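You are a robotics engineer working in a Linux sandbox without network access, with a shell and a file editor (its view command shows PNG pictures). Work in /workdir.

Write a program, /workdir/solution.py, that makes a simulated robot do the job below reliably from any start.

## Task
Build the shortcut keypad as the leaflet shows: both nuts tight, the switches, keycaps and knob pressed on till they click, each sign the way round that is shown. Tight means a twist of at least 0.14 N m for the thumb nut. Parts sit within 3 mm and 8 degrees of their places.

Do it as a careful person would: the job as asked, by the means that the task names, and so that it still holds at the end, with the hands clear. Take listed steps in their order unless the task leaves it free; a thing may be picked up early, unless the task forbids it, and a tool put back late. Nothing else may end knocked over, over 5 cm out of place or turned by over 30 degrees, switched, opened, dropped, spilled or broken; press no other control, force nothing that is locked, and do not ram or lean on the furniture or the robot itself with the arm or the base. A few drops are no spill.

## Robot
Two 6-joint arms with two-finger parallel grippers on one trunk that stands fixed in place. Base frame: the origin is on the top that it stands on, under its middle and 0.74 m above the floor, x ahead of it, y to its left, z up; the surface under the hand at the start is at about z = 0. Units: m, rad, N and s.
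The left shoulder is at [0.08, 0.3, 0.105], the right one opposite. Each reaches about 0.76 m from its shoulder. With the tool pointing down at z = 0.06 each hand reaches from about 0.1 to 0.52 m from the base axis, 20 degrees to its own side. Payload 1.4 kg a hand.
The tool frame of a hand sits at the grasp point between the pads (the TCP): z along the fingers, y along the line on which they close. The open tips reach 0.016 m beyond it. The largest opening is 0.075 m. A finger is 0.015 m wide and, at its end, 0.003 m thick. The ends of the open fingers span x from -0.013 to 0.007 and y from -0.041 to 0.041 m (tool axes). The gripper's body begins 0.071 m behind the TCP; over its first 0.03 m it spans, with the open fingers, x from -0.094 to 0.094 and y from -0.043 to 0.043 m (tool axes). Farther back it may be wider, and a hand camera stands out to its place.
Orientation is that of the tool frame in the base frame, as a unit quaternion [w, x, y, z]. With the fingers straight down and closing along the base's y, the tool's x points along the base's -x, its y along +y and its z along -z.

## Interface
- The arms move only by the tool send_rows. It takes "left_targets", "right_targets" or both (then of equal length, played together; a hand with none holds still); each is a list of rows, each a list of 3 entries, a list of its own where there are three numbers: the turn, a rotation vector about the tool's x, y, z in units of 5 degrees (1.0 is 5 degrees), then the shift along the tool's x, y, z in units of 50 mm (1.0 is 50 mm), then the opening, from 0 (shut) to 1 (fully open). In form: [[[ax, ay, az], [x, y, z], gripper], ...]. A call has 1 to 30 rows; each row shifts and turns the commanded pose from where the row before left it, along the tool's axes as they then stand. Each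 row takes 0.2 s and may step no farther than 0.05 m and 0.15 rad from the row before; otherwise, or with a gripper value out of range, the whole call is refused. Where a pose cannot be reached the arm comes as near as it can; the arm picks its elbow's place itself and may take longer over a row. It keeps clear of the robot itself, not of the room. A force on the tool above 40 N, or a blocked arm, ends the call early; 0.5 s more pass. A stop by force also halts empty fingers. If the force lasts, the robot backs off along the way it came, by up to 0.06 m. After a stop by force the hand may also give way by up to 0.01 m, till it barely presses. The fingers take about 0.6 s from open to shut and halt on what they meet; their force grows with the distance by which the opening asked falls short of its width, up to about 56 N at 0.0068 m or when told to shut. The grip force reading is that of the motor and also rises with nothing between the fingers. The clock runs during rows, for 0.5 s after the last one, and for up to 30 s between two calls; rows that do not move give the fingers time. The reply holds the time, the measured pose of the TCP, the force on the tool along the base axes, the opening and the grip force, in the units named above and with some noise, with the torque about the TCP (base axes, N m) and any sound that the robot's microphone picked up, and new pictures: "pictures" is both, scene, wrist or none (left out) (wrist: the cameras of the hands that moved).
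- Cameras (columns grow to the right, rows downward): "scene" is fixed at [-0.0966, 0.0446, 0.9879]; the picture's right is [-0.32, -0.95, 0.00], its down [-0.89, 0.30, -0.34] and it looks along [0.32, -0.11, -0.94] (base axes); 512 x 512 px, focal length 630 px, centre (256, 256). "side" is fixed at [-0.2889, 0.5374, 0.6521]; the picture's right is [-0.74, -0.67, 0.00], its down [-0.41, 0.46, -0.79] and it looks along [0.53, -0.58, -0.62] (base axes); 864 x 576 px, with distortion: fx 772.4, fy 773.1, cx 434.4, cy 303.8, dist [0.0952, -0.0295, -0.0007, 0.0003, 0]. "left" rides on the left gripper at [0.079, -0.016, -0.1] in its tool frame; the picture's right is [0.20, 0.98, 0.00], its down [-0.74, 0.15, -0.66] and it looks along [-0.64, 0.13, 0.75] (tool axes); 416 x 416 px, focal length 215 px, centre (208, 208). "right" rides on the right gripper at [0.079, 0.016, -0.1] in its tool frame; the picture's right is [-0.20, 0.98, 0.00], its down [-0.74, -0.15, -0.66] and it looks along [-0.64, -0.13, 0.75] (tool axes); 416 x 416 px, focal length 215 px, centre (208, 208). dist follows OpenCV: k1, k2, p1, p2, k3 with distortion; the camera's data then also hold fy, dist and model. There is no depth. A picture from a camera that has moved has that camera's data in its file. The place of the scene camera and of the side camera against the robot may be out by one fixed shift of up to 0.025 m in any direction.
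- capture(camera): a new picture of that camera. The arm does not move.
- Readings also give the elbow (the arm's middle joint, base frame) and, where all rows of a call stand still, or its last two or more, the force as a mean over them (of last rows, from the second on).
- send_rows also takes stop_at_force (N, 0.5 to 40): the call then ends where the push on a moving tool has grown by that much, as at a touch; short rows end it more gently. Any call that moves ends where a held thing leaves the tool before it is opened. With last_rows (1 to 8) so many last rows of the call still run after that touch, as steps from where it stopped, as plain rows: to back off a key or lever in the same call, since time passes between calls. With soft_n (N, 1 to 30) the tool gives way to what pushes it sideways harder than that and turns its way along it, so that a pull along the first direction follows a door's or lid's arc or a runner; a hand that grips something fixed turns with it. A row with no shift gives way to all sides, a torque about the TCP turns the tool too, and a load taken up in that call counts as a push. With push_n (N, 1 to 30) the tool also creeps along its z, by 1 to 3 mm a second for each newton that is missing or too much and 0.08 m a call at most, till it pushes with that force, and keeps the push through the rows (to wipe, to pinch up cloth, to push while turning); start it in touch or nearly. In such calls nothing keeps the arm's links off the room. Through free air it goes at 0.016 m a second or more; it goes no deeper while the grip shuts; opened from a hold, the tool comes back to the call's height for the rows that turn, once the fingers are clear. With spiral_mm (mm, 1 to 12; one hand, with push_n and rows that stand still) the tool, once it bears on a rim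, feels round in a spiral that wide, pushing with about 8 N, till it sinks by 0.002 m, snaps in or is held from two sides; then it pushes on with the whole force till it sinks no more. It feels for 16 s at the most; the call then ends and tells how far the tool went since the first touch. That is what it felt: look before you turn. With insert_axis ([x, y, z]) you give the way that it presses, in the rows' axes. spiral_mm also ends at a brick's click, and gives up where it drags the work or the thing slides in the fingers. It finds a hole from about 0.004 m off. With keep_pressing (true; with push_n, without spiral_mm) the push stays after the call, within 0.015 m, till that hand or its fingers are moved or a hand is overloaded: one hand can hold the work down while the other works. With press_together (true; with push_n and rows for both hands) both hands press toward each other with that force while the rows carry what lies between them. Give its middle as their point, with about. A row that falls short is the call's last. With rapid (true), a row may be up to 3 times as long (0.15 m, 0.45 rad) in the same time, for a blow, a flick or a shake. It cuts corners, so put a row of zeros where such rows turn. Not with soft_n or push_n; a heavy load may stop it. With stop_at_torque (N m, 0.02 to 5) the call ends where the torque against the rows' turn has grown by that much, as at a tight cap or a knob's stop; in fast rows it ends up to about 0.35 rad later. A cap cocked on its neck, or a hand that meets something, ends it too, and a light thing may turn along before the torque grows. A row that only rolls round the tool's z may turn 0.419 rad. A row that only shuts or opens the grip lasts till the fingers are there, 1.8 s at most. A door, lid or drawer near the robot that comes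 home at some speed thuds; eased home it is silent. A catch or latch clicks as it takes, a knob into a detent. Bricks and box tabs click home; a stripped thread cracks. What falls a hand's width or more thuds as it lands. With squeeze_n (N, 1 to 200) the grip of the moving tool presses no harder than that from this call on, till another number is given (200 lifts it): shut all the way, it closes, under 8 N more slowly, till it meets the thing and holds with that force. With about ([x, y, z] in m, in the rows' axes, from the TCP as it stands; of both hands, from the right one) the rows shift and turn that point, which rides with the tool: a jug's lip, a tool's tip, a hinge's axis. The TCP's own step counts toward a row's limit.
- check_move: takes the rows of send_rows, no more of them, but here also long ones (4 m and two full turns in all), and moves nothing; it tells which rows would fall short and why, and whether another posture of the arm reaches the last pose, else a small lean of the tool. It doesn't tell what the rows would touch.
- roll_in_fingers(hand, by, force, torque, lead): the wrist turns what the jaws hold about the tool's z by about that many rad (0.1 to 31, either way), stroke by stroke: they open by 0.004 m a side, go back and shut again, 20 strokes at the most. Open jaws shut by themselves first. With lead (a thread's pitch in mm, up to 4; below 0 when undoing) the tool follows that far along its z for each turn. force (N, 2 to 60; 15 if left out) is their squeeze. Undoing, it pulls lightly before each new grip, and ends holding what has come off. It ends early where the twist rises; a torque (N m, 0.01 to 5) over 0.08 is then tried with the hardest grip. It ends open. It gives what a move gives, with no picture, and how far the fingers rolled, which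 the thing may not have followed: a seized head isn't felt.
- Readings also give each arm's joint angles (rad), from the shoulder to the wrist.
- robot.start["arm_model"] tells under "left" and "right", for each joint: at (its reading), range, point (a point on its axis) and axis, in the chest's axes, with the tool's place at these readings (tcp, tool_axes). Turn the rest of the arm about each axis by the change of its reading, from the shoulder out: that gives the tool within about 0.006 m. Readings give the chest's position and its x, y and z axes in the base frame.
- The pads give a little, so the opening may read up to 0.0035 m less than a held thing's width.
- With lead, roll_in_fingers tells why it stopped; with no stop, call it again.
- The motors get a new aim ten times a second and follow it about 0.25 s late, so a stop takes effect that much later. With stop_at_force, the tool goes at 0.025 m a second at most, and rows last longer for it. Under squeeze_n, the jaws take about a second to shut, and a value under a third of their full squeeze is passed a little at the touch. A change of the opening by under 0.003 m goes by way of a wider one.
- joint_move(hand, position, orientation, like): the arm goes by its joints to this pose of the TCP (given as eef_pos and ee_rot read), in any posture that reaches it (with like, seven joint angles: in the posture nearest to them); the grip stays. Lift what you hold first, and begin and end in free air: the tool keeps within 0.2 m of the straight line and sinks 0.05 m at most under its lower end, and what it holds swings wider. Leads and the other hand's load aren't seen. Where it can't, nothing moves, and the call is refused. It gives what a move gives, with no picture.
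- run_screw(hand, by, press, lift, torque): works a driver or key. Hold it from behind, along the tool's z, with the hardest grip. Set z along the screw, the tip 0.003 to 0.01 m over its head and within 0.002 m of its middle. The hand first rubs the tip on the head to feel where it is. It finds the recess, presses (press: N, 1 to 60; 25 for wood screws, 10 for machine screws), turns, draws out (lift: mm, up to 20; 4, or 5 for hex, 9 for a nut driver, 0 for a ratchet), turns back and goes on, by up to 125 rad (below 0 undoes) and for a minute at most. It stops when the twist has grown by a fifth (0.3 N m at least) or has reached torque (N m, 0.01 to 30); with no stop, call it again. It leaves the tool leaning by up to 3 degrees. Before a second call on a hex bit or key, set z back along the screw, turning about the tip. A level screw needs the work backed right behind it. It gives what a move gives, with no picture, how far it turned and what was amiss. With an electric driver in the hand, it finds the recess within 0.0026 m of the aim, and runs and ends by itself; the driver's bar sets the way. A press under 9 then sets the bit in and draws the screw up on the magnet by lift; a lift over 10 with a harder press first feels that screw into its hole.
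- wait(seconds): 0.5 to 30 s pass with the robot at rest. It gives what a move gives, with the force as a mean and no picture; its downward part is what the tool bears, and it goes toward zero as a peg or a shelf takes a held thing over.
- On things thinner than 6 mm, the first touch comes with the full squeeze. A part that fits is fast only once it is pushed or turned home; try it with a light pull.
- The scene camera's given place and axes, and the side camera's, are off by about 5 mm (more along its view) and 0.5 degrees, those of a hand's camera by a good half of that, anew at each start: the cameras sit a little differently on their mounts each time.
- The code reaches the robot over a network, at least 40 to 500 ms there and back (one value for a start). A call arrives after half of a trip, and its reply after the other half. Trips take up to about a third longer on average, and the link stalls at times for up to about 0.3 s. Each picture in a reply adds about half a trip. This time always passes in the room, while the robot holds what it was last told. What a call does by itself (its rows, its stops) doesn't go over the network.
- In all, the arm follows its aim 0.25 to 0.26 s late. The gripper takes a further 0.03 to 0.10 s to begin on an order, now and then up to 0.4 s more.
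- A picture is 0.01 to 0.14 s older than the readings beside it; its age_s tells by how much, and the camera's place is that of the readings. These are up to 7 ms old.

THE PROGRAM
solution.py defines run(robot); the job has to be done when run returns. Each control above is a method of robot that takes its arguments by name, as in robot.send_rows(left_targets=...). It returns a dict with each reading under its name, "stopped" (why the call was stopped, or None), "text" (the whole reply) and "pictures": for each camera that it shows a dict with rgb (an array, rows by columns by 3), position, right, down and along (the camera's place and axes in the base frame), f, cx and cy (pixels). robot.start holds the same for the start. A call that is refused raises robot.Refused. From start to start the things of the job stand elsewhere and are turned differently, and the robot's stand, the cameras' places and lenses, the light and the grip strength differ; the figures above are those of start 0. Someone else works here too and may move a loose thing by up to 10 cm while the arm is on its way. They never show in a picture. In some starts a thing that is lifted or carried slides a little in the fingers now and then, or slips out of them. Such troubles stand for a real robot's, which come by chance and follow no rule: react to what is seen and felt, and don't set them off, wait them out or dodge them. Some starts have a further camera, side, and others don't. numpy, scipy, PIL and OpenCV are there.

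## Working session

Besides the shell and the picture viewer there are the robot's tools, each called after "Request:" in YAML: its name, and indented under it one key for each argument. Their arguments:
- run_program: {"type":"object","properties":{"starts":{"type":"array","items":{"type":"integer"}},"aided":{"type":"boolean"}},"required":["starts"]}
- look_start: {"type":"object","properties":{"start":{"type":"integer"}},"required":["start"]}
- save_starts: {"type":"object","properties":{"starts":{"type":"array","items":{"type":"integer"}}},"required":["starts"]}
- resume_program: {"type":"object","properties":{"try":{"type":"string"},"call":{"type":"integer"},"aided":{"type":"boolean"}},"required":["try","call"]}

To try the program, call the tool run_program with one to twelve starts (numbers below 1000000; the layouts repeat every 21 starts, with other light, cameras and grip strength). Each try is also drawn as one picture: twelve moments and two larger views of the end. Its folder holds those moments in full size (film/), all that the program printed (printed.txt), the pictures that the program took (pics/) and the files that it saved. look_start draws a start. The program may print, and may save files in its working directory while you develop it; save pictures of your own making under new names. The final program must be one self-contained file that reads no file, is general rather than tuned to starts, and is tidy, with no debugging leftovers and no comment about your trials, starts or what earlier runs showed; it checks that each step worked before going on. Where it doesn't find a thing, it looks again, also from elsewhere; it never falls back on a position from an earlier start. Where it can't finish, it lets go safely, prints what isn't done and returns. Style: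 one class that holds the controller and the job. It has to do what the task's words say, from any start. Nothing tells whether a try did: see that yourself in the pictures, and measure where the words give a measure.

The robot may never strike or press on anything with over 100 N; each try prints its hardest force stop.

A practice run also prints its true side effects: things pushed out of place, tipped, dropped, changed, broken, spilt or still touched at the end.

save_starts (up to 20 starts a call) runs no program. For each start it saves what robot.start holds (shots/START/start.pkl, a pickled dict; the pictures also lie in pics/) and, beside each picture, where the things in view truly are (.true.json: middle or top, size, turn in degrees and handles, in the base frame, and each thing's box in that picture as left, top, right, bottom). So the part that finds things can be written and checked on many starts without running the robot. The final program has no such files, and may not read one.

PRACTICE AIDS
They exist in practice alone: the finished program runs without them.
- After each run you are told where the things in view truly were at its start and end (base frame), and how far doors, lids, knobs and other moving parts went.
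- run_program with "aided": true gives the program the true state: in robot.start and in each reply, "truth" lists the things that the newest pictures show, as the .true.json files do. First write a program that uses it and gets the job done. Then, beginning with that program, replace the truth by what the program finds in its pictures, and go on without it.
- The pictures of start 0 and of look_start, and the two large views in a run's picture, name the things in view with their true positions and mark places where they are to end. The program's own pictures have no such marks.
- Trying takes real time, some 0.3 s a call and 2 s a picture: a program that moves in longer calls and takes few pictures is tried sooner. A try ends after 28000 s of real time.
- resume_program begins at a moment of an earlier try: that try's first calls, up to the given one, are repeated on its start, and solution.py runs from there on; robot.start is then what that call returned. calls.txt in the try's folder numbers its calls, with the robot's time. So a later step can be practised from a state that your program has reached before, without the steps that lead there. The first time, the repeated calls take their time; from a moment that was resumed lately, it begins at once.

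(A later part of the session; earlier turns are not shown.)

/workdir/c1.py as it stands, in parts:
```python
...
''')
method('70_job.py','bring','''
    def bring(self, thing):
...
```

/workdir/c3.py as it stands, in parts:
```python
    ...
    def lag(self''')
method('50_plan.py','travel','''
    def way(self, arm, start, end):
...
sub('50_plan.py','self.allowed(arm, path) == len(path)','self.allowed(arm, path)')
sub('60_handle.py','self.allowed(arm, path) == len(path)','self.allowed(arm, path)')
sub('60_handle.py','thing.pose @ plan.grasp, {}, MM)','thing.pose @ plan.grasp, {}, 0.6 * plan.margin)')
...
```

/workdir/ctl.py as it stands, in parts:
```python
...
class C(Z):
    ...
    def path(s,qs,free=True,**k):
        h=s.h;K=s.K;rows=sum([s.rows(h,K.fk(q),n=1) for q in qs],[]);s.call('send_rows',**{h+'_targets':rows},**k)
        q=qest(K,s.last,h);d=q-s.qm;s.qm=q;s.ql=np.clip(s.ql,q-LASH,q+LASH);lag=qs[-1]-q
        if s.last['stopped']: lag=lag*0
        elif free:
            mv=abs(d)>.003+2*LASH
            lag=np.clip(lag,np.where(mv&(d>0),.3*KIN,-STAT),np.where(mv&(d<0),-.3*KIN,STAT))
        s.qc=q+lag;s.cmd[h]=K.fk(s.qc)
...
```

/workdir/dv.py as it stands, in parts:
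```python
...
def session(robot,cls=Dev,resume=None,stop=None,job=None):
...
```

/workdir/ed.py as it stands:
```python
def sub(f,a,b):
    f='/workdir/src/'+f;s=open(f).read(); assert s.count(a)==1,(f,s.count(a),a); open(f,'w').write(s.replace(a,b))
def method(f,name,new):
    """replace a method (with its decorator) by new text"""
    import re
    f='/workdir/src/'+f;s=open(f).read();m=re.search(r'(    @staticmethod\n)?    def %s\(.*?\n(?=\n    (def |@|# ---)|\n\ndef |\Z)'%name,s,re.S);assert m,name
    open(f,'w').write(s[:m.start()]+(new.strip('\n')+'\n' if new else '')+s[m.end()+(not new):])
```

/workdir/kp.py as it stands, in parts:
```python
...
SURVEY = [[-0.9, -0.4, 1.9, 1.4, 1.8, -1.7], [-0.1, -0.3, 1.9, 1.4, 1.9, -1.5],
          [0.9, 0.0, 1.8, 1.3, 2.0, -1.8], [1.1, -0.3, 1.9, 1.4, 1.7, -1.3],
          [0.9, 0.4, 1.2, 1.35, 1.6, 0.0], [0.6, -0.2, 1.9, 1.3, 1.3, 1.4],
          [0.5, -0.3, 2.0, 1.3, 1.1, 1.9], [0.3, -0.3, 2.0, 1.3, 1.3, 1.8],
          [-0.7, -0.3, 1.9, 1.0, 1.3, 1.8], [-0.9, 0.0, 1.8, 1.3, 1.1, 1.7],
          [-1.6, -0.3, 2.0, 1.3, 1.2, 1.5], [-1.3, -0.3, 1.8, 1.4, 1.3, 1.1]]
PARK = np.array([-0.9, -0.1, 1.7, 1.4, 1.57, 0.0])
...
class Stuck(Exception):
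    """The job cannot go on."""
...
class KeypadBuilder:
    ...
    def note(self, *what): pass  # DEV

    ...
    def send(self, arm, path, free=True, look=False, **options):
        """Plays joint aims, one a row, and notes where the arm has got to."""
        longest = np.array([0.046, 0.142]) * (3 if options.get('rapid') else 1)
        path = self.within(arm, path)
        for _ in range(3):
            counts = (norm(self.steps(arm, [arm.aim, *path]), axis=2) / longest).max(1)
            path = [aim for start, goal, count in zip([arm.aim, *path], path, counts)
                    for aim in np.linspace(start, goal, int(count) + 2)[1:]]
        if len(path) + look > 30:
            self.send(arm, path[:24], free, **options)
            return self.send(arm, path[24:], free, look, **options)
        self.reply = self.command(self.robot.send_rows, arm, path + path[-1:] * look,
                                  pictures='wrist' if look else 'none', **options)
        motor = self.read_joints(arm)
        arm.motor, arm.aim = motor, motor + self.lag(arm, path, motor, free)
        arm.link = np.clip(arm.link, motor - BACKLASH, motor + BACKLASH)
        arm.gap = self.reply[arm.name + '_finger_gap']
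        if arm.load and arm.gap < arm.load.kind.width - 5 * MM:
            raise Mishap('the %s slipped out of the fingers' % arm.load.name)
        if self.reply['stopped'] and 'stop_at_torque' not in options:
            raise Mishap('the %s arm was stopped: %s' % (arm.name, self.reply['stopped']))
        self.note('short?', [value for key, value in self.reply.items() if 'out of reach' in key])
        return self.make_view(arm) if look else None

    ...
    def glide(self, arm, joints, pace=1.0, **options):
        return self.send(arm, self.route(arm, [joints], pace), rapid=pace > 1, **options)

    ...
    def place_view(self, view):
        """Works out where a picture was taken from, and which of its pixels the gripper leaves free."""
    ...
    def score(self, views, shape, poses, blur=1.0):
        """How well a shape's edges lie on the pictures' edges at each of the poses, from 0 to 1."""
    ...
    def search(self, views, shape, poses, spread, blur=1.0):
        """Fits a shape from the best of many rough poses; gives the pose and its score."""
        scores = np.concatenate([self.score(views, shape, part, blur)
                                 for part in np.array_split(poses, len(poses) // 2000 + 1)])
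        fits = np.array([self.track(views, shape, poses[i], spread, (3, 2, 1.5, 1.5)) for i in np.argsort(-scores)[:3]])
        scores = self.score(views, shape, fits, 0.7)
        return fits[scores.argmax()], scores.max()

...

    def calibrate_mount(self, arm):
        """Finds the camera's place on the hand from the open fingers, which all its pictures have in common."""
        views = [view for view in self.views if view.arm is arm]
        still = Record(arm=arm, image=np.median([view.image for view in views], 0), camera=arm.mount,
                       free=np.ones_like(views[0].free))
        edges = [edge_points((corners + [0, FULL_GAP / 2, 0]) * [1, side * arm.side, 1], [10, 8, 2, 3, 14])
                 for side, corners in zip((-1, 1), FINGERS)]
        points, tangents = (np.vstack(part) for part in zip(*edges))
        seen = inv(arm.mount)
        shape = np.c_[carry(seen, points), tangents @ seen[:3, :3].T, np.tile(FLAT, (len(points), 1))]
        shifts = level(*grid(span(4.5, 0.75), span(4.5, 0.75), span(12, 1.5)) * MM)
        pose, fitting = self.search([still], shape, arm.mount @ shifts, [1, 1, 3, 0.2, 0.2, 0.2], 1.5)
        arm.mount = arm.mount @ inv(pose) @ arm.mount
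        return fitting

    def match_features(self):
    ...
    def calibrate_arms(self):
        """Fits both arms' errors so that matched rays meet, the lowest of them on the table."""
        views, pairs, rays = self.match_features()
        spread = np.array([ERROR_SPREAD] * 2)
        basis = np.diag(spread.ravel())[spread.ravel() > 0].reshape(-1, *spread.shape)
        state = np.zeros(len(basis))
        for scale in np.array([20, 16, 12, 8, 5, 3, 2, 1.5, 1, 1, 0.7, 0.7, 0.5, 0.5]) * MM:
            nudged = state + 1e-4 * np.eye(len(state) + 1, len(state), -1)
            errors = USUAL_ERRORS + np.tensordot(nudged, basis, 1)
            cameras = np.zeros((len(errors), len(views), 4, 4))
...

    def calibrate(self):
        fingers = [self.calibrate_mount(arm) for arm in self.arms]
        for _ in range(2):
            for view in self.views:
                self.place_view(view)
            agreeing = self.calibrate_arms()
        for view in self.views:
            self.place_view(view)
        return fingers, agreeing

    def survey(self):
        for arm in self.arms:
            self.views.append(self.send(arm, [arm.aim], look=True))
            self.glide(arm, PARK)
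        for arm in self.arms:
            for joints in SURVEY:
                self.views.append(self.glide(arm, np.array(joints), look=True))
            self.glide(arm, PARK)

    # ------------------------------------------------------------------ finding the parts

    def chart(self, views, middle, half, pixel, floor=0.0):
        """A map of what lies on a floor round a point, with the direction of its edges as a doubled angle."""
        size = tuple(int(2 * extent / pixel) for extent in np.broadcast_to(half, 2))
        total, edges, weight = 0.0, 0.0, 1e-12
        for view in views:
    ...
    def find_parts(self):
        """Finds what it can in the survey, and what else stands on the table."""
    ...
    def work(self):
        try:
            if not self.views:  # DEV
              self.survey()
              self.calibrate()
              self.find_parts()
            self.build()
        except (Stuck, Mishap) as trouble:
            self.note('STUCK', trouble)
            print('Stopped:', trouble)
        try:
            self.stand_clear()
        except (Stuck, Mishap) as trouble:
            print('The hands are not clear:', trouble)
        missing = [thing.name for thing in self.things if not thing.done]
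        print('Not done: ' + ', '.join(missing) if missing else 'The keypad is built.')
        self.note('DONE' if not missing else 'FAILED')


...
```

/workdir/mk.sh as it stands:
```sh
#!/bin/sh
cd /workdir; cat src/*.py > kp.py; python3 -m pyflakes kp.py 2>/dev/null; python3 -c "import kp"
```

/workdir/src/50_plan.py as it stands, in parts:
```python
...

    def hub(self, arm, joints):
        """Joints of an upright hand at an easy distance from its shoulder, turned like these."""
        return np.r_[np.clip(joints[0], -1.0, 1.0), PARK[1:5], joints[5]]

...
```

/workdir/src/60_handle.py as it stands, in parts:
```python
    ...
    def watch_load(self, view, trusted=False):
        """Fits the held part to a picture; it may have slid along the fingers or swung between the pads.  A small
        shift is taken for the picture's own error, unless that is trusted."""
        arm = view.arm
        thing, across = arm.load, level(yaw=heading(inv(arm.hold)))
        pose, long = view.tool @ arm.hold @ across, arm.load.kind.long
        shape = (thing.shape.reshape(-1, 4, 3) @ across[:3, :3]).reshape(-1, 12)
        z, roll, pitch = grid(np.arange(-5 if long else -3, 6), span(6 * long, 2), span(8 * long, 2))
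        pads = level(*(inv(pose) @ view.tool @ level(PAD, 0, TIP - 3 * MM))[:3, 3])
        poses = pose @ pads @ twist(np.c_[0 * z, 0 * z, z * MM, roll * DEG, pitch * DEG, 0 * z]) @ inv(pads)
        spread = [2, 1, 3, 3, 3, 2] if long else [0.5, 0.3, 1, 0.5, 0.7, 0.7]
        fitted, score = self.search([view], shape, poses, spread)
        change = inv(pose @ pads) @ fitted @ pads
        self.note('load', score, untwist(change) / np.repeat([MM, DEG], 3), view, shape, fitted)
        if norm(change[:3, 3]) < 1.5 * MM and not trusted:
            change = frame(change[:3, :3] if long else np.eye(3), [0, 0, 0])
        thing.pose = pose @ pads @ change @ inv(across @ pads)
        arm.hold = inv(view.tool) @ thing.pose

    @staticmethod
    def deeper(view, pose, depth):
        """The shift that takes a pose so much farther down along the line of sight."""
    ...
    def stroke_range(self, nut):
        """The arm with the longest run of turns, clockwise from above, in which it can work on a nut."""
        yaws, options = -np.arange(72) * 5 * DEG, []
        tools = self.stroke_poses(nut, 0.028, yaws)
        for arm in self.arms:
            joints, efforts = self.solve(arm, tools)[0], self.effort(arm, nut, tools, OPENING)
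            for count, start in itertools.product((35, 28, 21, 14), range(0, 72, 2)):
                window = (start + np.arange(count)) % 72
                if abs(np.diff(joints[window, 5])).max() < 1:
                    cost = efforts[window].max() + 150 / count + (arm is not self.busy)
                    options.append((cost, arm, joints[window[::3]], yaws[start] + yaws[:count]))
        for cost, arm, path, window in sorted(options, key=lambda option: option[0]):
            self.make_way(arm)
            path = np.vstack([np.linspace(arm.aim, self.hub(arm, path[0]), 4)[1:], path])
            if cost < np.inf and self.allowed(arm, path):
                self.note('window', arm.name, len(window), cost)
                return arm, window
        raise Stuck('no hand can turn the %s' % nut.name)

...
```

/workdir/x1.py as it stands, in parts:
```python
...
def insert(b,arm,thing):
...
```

View /workdir/view/a.png

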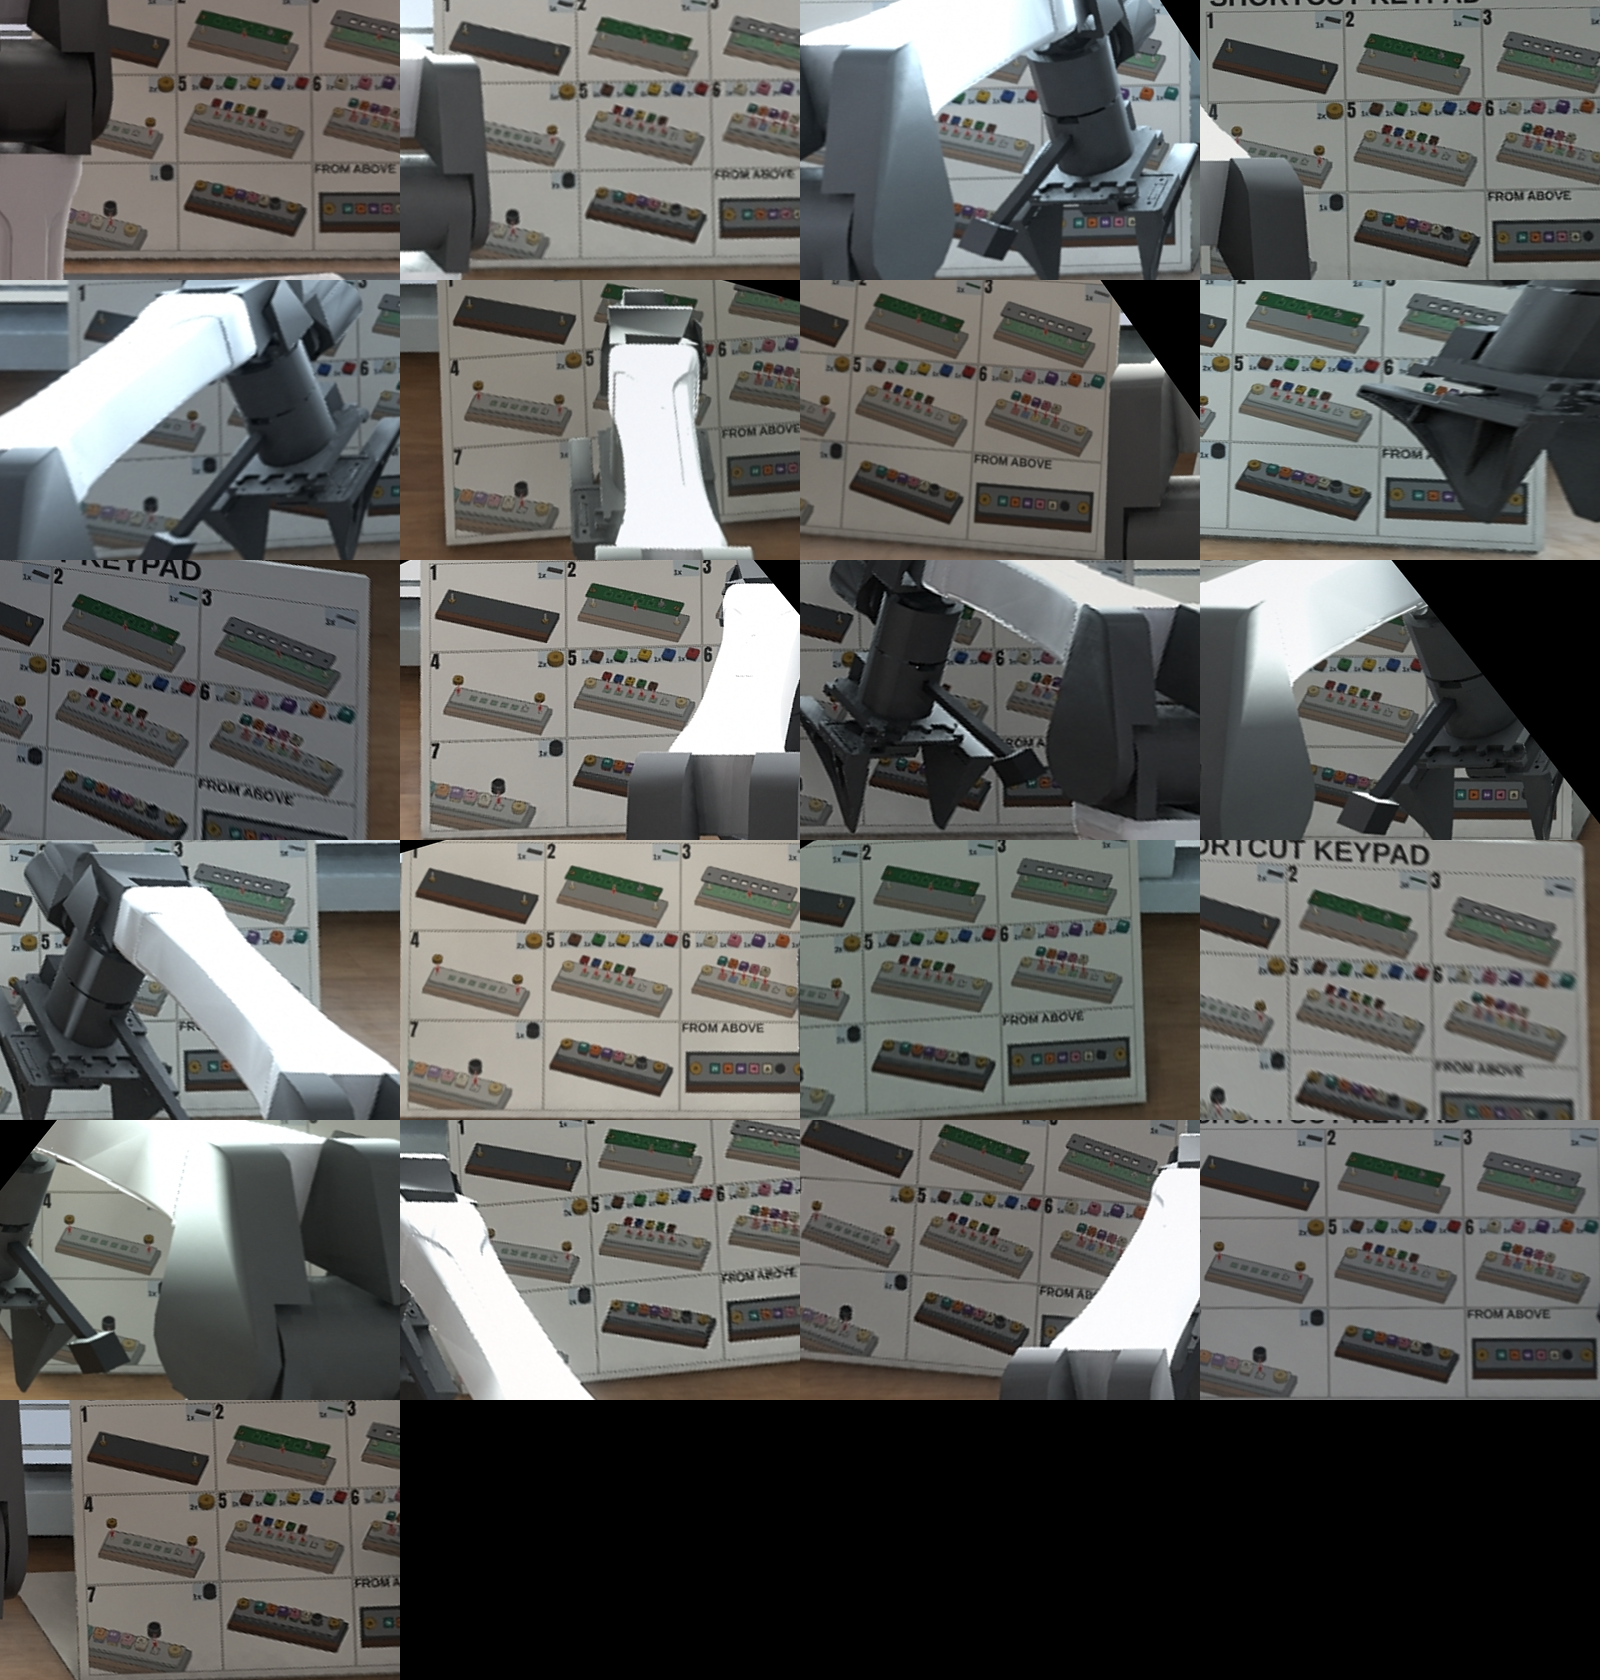

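```bash
cd /workdir && python - <<'E'
from ed import *
sub('30_camera.py',"""        pose, fitting = self.search([still], shape, arm.mount @ shifts, [1, 1, 3, 0.2, 0.2, 0.2], 1.5)
        arm.mount = arm.mount @ inv(pose) @ arm.mount
        return fitting
""","""        pose = self.search([still], shape, arm.mount @ shifts, [1, 1, 3, 0.2, 0.2, 0.2], 1.5)[0]
        arm.mount = arm.mount @ inv(pose) @ arm.mount
""")
sub('30_camera.py','''"""Fits both arms' errors so that matched rays meet, the lowest of them on the table."""''','''"""Fits both arms' errors so that matched rays meet, the lowest on the table; gives the share that do."""''')
method('30_camera.py','calibrate','''    def calibrate(self):
        """Works out the errors of arms and cameras from the survey; gives whether its pictures then agree."""
        for arm in self.arms:
            self.calibrate_mount(arm)
        for _ in range(2):
            for view in self.views:
                self.place_view(view)
            agreeing = self.calibrate_arms()
        for view in self.views:
            self.place_view(view)
        self.note('agreeing', agreeing)
        return agreeing > 0.25
''')
method('30_camera.py','survey','''    def survey(self):
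        """Takes pictures of the table with both hands, and calibrates the arms on them."""
        for aside in (0, 0.1, -0.1):
            self.views = []
            for arm in self.arms:
                self.views.append(self.send(arm, [arm.aim], look=True))
                self.glide(arm, PARK)
            for arm in self.arms:
                for joints in np.array(SURVEY) - [aside, 0, 0, 0, 0, aside]:
                    self.views.append(self.glide(arm, joints, look=True))
                self.glide(arm, PARK)
            if self.calibrate():
                return
        raise Stuck('the pictures of the table do not agree with each other')
''')
sub('70_job.py',"""            if not self.views:  # DEV
              self.survey()
              self.calibrate()
              self.find_parts()
""","""            self.survey()
            self.find_parts()
""")
E
./mk.sh
cat > fin.py <<'E'
import re,sys
out=[l for l in open('kp.py') if 'self.note(' not in l and '# DEV' not in l]
t=''.join(out)
t=re.sub(r'\n\n\n(    # -----)',r'\n\n\1',t)
open('final.py','w').write(t)
compile(t,'final.py','exec')
L=t.split('\n');print(len(L),'lines; long:',[(i+1,len(l)) for i,l in enumerate(L) if len(l)>120])
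import ast
tree=ast.parse(t)
names=[n.id for n in ast.walk(tree) if isinstance(n,ast.Name) and isinstance(n.ctx,ast.Load)]+[n.attr for n in ast.walk(tree) if isinstance(n,ast.Attribute) and isinstance(n.ctx,ast.Load)]
print('unused defs',[n.name for n in ast.walk(tree) if isinstance(n,(ast.FunctionDef,ast.ClassDef)) and n.name not in names])
print('unused consts',[x.id for n in tree.body if isinstance(n,ast.Assign) for x in n.targets if isinstance(x,ast.Name) and x.id not in names])
for f in ast.walk(tree):
    if isinstance(f,ast.FunctionDef):
        ld={n.id for n in ast.walk(f) if isinstance(n,ast.Name) and isinstance(n.ctx,ast.Load)}
        st={n.id for n in ast.walk(f) if isinstance(n,ast.Name) and isinstance(n.ctx,ast.Store)}|{a.arg for a in f.args.args}
        if st-ld-{'_'}: print(f.name,st-ld-{'_'})
E
python fin.py; tail -32 src/30_camera.py; grep -n "note" final.py; cp final.py solution.py; rm -rf src_066; cp -r src src_066
```

```text
1841 lines; long: [(559, 122), (1221, 122), (1680, 124)]
unused defs ['run', '__init__', '__init__']
unused consts []
hub {'arm', 'self'}
watch_load {'score'}
                                            slope.T @ (weight * misses[0].ravel()) + state)
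        for arm, own in zip(self.arms, USUAL_ERRORS + np.tensordot(state, basis, 1)):
            arm.errors = own
        return np.mean(abs(aside) < MM)

    def calibrate(self):
        """Works out the errors of arms and cameras from the survey; gives whether its pictures then agree."""
        for arm in self.arms:
            self.calibrate_mount(arm)
        for _ in range(2):
            for view in self.views:
                self.place_view(view)
            agreeing = self.calibrate_arms()
        for view in self.views:
            self.place_view(view)
        self.note('agreeing', agreeing)
        return agreeing > 0.25

    def survey(self):
        """Takes pictures of the table with both hands, and calibrates the arms on them."""
        for aside in (0, 0.1, -0.1):
            self.views = []
            for arm in self.arms:
                self.views.append(self.send(arm, [arm.aim], look=True))
                self.glide(arm, PARK)
            for arm in self.arms:
                for joints in np.array(SURVEY) - [aside, 0, 0, 0, 0, aside]:
                    self.views.append(self.glide(arm, joints, look=True))
                self.glide(arm, PARK)
            if self.calibrate():
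                return
        raise Stuck('the pictures of the table do not agree with each other')
459:        """Plays joint aims, one a row, and notes where the arm has got to."""
```

```bash
cd /workdir && python - <<'E'
from ed import *
import re,glob
sub('50_plan.py',"    def hub(self, arm, joints):","    @staticmethod\n    def hub(joints):")
for f in glob.glob('src/*.py'):
    t=open(f).read();open(f,'w').write(t.replace('self.hub(arm, ','self.hub('))
sub('60_handle.py',"fitted, score = self.search([view], shape, poses, spread)\n        change","fitted = self.search([view], shape, poses, spread)[0]\n        change")
sub('60_handle.py',"self.note('load', score,","self.note('load', self.score([view], shape, fitted[None], 0.7)[0],")
E
./mk.sh; python fin.py; sed -n '559p;1222p;1681p' final.py; cp final.py solution.py; rm -rf src_066; cp -r src src_066; cat exp061.py
```

```text
1842 lines; long: [(559, 122), (1222, 122), (1681, 124)]
unused defs ['run', '__init__', '__init__']
unused consts []
                lift = self.landing(arm, offset, goal[2, 3] + rise, arm.link + step * [1, 0, 1, 1, 1, 1])[1] - arm.link[1]
            poses = [at_height(hover, max(CRUISE, hover[2, 3])), hover, backed(tool, HOVER / 2), *level(*around.T) @ tool]
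        self.sweep(arm, nut, height, np.linspace(start, yaw, int(abs(yaw - start) / (22 * DEG)) + 2), rapid=True, **options)
import sys,os;sys.path.insert(0,'/workdir')
from dv import *
S=int(os.getcwd().split('start')[-1])
class Exp(Dev):
    limit=1400
    def show(s,tag):
        r=s.robot.capture(camera='scene')
        s.note(tag,[(t['name'][:9],int(round(t['foot_top_z'][0]*1e3)),int(round(t['foot_top_z'][1]*1e3))) for t in r.get('truth') or [] if any(k in t['name'] for k in('keycap','knob','switch','thumb'))])
    def build(s):
        Dev.build(s);s.show('BUILT')
        if s.calls()>1180: return
        cap=s.things[-2];arm=s.grip_cap(cap);n=s.sprung
        if S%4==1:
            for z in (2,4,6,8,10):
                s.move(arm,cap.pose@level(z=z*MM)@inv(arm.hold),pace=.3,free=False)
                if s.sprung>n: break
        else:
            s.bear(arm,level(*s.held(arm)[:2,3],CAP.seat,heading(s.held(arm))),8);aim=arm.aim.copy()
            spin=np.linalg.solve(s.jacobian(arm,arm.link,arm.hold),[0,0,0,*(s.base.pose[:3,1]*DEG)])
            for a in (1,-1,2,-2,3,-3,4,-4):
                if s.sprung>n: break
                s.send(arm,np.linspace(arm.aim,aim+a*spin,4)[1:],free=False)
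            s.send(arm,np.linspace(arm.aim,aim,4)[1:],free=False)
        s.note('PROVOKED',s.sprung-n);s.release(arm,22*MM);s.withdraw(arm);cap.done=False
        Dev.build(s);s.show('REBUILT')
def run(robot): session(robot,Exp)
```

Request:
run_program:
  starts: [211,216]

```text
start 211: the program ran to its end; ended at 2817 s after 1799 calls; force stops 0; side effects: none; picture: runs/066_start211/film.png
truly, at the start (base frame, m): keypad base middle [0.118, -0.071, 0.019], turned 93.0 degrees; circuit board middle [0.346, -0.059, 0.019], turned -87.0 degrees; switch plate middle [0.435, -0.059, 0.012], turned -91.0 degrees; thumb nut middle [0.439, 0.083, 0.007], turned -23.0 degrees; thumb nut middle [0.153, 0.262, 0.007], turned 134.0 degrees; red key switch middle [0.228, 0.185, 0.008], turned -138.0 degrees; blue key switch middle [0.187, -0.191, 0.008], turned -149.0 degrees; yellow key switch middle [0.242, -0.004, 0.008], turned 76.0 degrees; green key switch middle [0.333, 0.195, 0.008], turned -159.0 degrees; brown key switch middle [0.384, 0.224, 0.008], turned 126.0 degrees; teal keycap middle [0.031, -0.102, 0.006], turned 130.0 degrees; orange keycap middle [0.441, -0.281, 0.006], turned 76.0 degrees; purple keycap middle [0.195, -0.046, 0.006], turned 128.0 degrees; pink keycap middle [0.242, -0.353, 0.006], turned 48.0 degrees; cream keycap middle [0.286, -0.296, 0.006], turned -52.0 degrees; knurled knob middle [0.227, -0.131, 0.009], turned 48.0 degrees
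truly, at the end (base frame, m): keypad base middle [0.118, -0.07, 0.019], turned 92.0 degrees; circuit board middle [0.111, -0.071, 0.027], turned 93.0 degrees; switch plate middle [0.111, -0.071, 0.023], turned -88.0 degrees; thumb nut middle [0.115, -0.166, 0.032], turned -134.0 degrees; thumb nut middle [0.106, 0.024, 0.032], turned -71.0 degrees; red key switch middle [0.228, 0.185, 0.008], turned -138.0 degrees; blue key switch middle [0.187, -0.191, 0.008], turned -149.0 degrees; yellow key switch middle [0.111, -0.083, 0.028], turned 93.0 degrees; green key switch middle [0.333, 0.195, 0.008], turned -159.0 degrees; brown key switch middle [0.384, 0.224, 0.008], turned 126.0 degrees; teal keycap middle [0.031, -0.102, 0.006], turned 130.0 degrees; orange keycap middle [0.441, -0.281, 0.006], turned 76.0 degrees; purple keycap middle [0.195, -0.046, 0.006], turned 128.0 degrees; pink keycap middle [0.242, -0.353, 0.006], turned 48.0 degrees; cream keycap middle [0.286, -0.296, 0.006], turned -52.0 degrees; knurled knob middle [0.227, -0.131, 0.009], turned 48.0 degrees
Trying again: the board slipped out of the fingers
Trying again: the board does not go in
Trying again: the plate slipped out of the fingers
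Trying again: the plate slipped out of the fingers
Trying again: the keypad is not felt where the first nut belongs
Trying again: the keypad is not felt where the first nut belongs
Trying again: the keypad is not felt where the first nut belongs
Trying again: the keypad is not felt where the first nut belongs
Trying again: the keypad is not felt where the first nut belongs
Trying again: the keypad is not felt where the first nut belongs
Trying again: the keypad is not felt where the first nut belongs
Trying again: the keypad is not felt where the first nut belongs
Trying again: the keypad is not felt where the first nut belongs
Trying again: the keypad is not felt where the first nut belongs
Trying again: the keypad is not felt where the first nut belongs
Trying again: the keypad is not felt where the first nut belongs
Trying again: the keypad is not felt where the first nut belongs
Trying again: the keypad is not felt where the first nut belongs
Trying again: the yellow switch slipped out of the fingers
Stopped: the first nut could not be fitted
Not done: first nut, second nut, yellow switch, blue switch, red switch, green switch, brown switch, teal keycap, orange keycap, purple keycap, pink keycap, cream keycap, knob

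start 216: the program ran to its end; ended at 1602 s after 1006 calls; force stops 0; side effects: none; picture: runs/066_start216/film.png
truly, at the start (base frame, m): keypad base middle [0.263, -0.046, 0.019], turned -93.0 degrees; circuit board middle [0.347, 0.0, 0.019], turned -90.0 degrees; switch plate middle [0.42, 0.008, 0.012], turned -87.0 degrees; thumb nut middle [0.12, 0.158, 0.007], turned 100.0 degrees; thumb nut middle [0.134, 0.327, 0.007], turned 157.0 degrees; red key switch middle [0.296, 0.275, 0.008], turned -45.0 degrees; blue key switch middle [0.35, 0.2, 0.008], turned -9.0 degrees; yellow key switch middle [0.171, 0.258, 0.008], turned -158.0 degrees; green key switch middle [0.338, 0.135, 0.008], turned 4.0 degrees; brown key switch middle [0.147, 0.081, 0.008], turned 124.0 degrees; teal keycap middle [0.099, -0.16, 0.006], turned -95.0 degrees; orange keycap middle [0.155, -0.298, 0.006], turned -67.0 degrees; purple keycap middle [0.289, 0.137, 0.006], turned -104.0 degrees; pink keycap middle [0.059, -0.102, 0.006], turned -94.0 degrees; cream keycap middle [0.139, -0.062, 0.006], turned -23.0 degrees; knurled knob middle [0.242, -0.22, 0.009], turned -172.0 degrees
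truly, at the end (base frame, m): keypad base middle [0.262, -0.046, 0.019], turned -93.0 degrees; circuit board middle [0.27, -0.045, 0.027], turned -93.0 degrees; switch plate middle [0.269, -0.046, 0.023], turned -93.0 degrees; thumb nut middle [0.264, -0.141, 0.032], turned 67.0 degrees; thumb nut middle [0.275, 0.049, 0.032], turned -168.0 degrees; red key switch middle [0.273, 0.014, 0.028], turned -93.0 degrees; blue key switch middle [0.272, -0.01, 0.028], turned -3.0 degrees; yellow key switch middle [0.27, -0.033, 0.028], turned 87.0 degrees; green key switch middle [0.269, -0.057, 0.028], turned -3.0 degrees; brown key switch middle [0.268, -0.081, 0.028], turned 87.0 degrees; teal keycap middle [0.273, 0.014, 0.037], turned -93.0 degrees; orange keycap middle [0.272, -0.01, 0.037], turned -93.0 degrees; purple keycap middle [0.27, -0.033, 0.037], turned -93.0 degrees; pink keycap middle [0.269, -0.057, 0.037], turned -93.0 degrees; cream keycap middle [0.268, -0.081, 0.037], turned -93.0 degrees; knurled knob middle [0.266, -0.105, 0.034], turned -172.0 degrees
Trying again: the plate is not between the fingers
The keypad is built.
```

```bash
cd /workdir && ls runs/066_start211 runs/066_start211/film; ls runs/066_start211/pics | wc -l; ls runs/066_start211/pics | sed -n '1,6p'; sed -n '1,3p;200,204p' runs/066_start211/calls.txt | cut -c1-300; df -h /workdir | tail -1
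```

```text
runs/066_start211:
calls.txt
film
film.png
pics
printed.txt
solution.py

runs/066_start211/film:
00_0s.png
01_54s.png
02_160s.png
03_253s.png
04_394s.png
05_754s.png
06_931s.png
07_1285s.png
08_1582s.png
09_1945s.png
10_2653s.png
11_2817s.png
634
000_left.json
000_left.png
000_right.json
000_right.png
000_scene.json
000_scene.png
1 1.0 s send_rows
2 3.6 s send_rows
3 4.7 s send_rows
200 376.5 s send_rows
201 376.8 s check_move
202 378.7 s send_rows
203 382.3 s send_rows
204 382.5 s check_move
/dev/vda        252G  8.5G   73G  11% /
```

View /workdir/runs/066_start211/film.png

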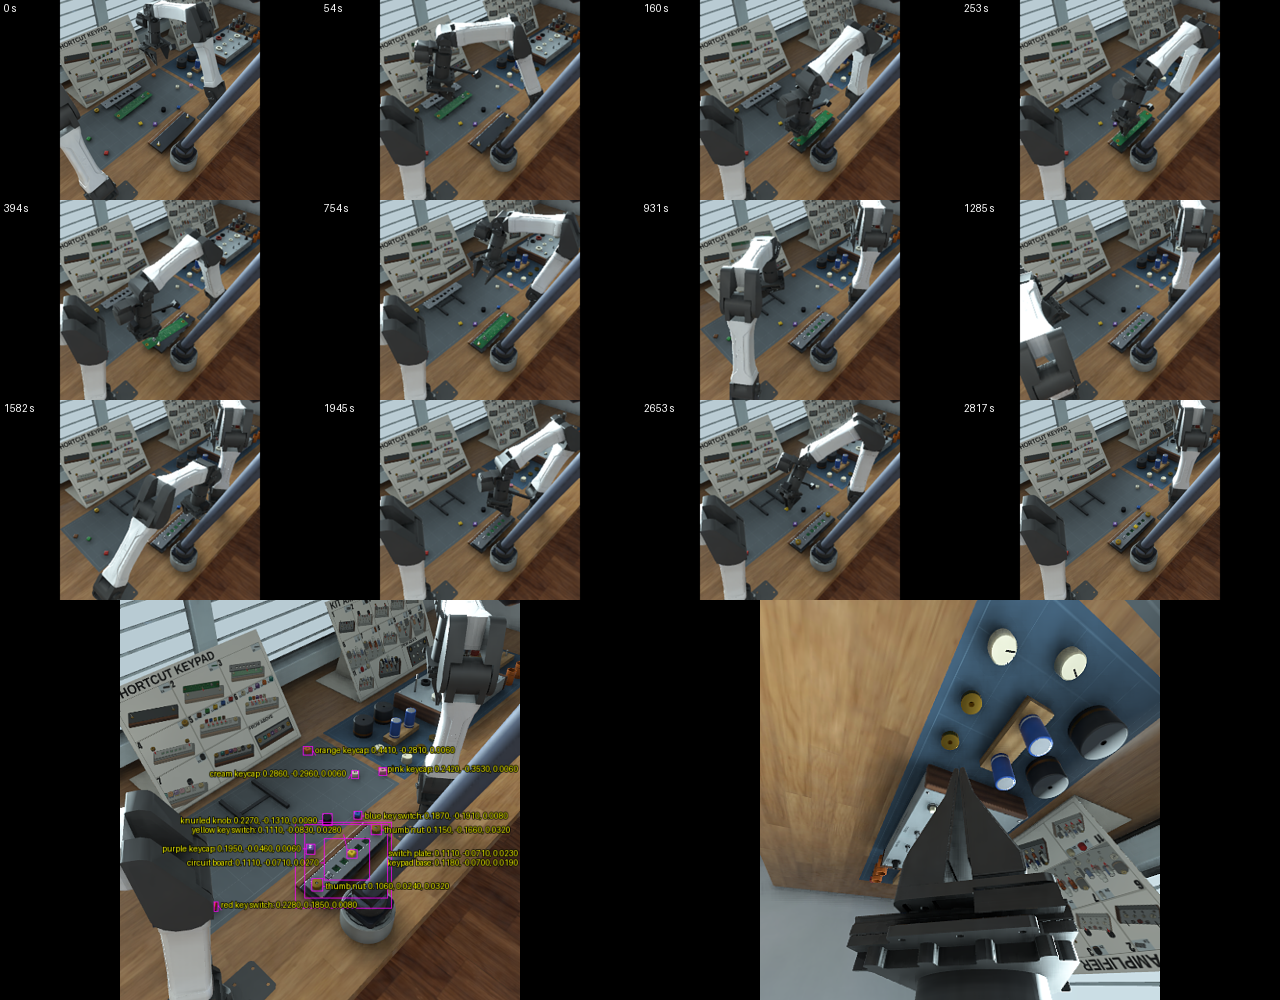

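```bash
cd /workdir && cat > exp067.py <<'E'
import sys,os;sys.path.insert(0,'/workdir')
from dv import *
class Exp(Dev):
    limit=1700
def run(robot): session(robot,Exp)
E
cp exp067.py solution.py
```

```text
(no output)
```

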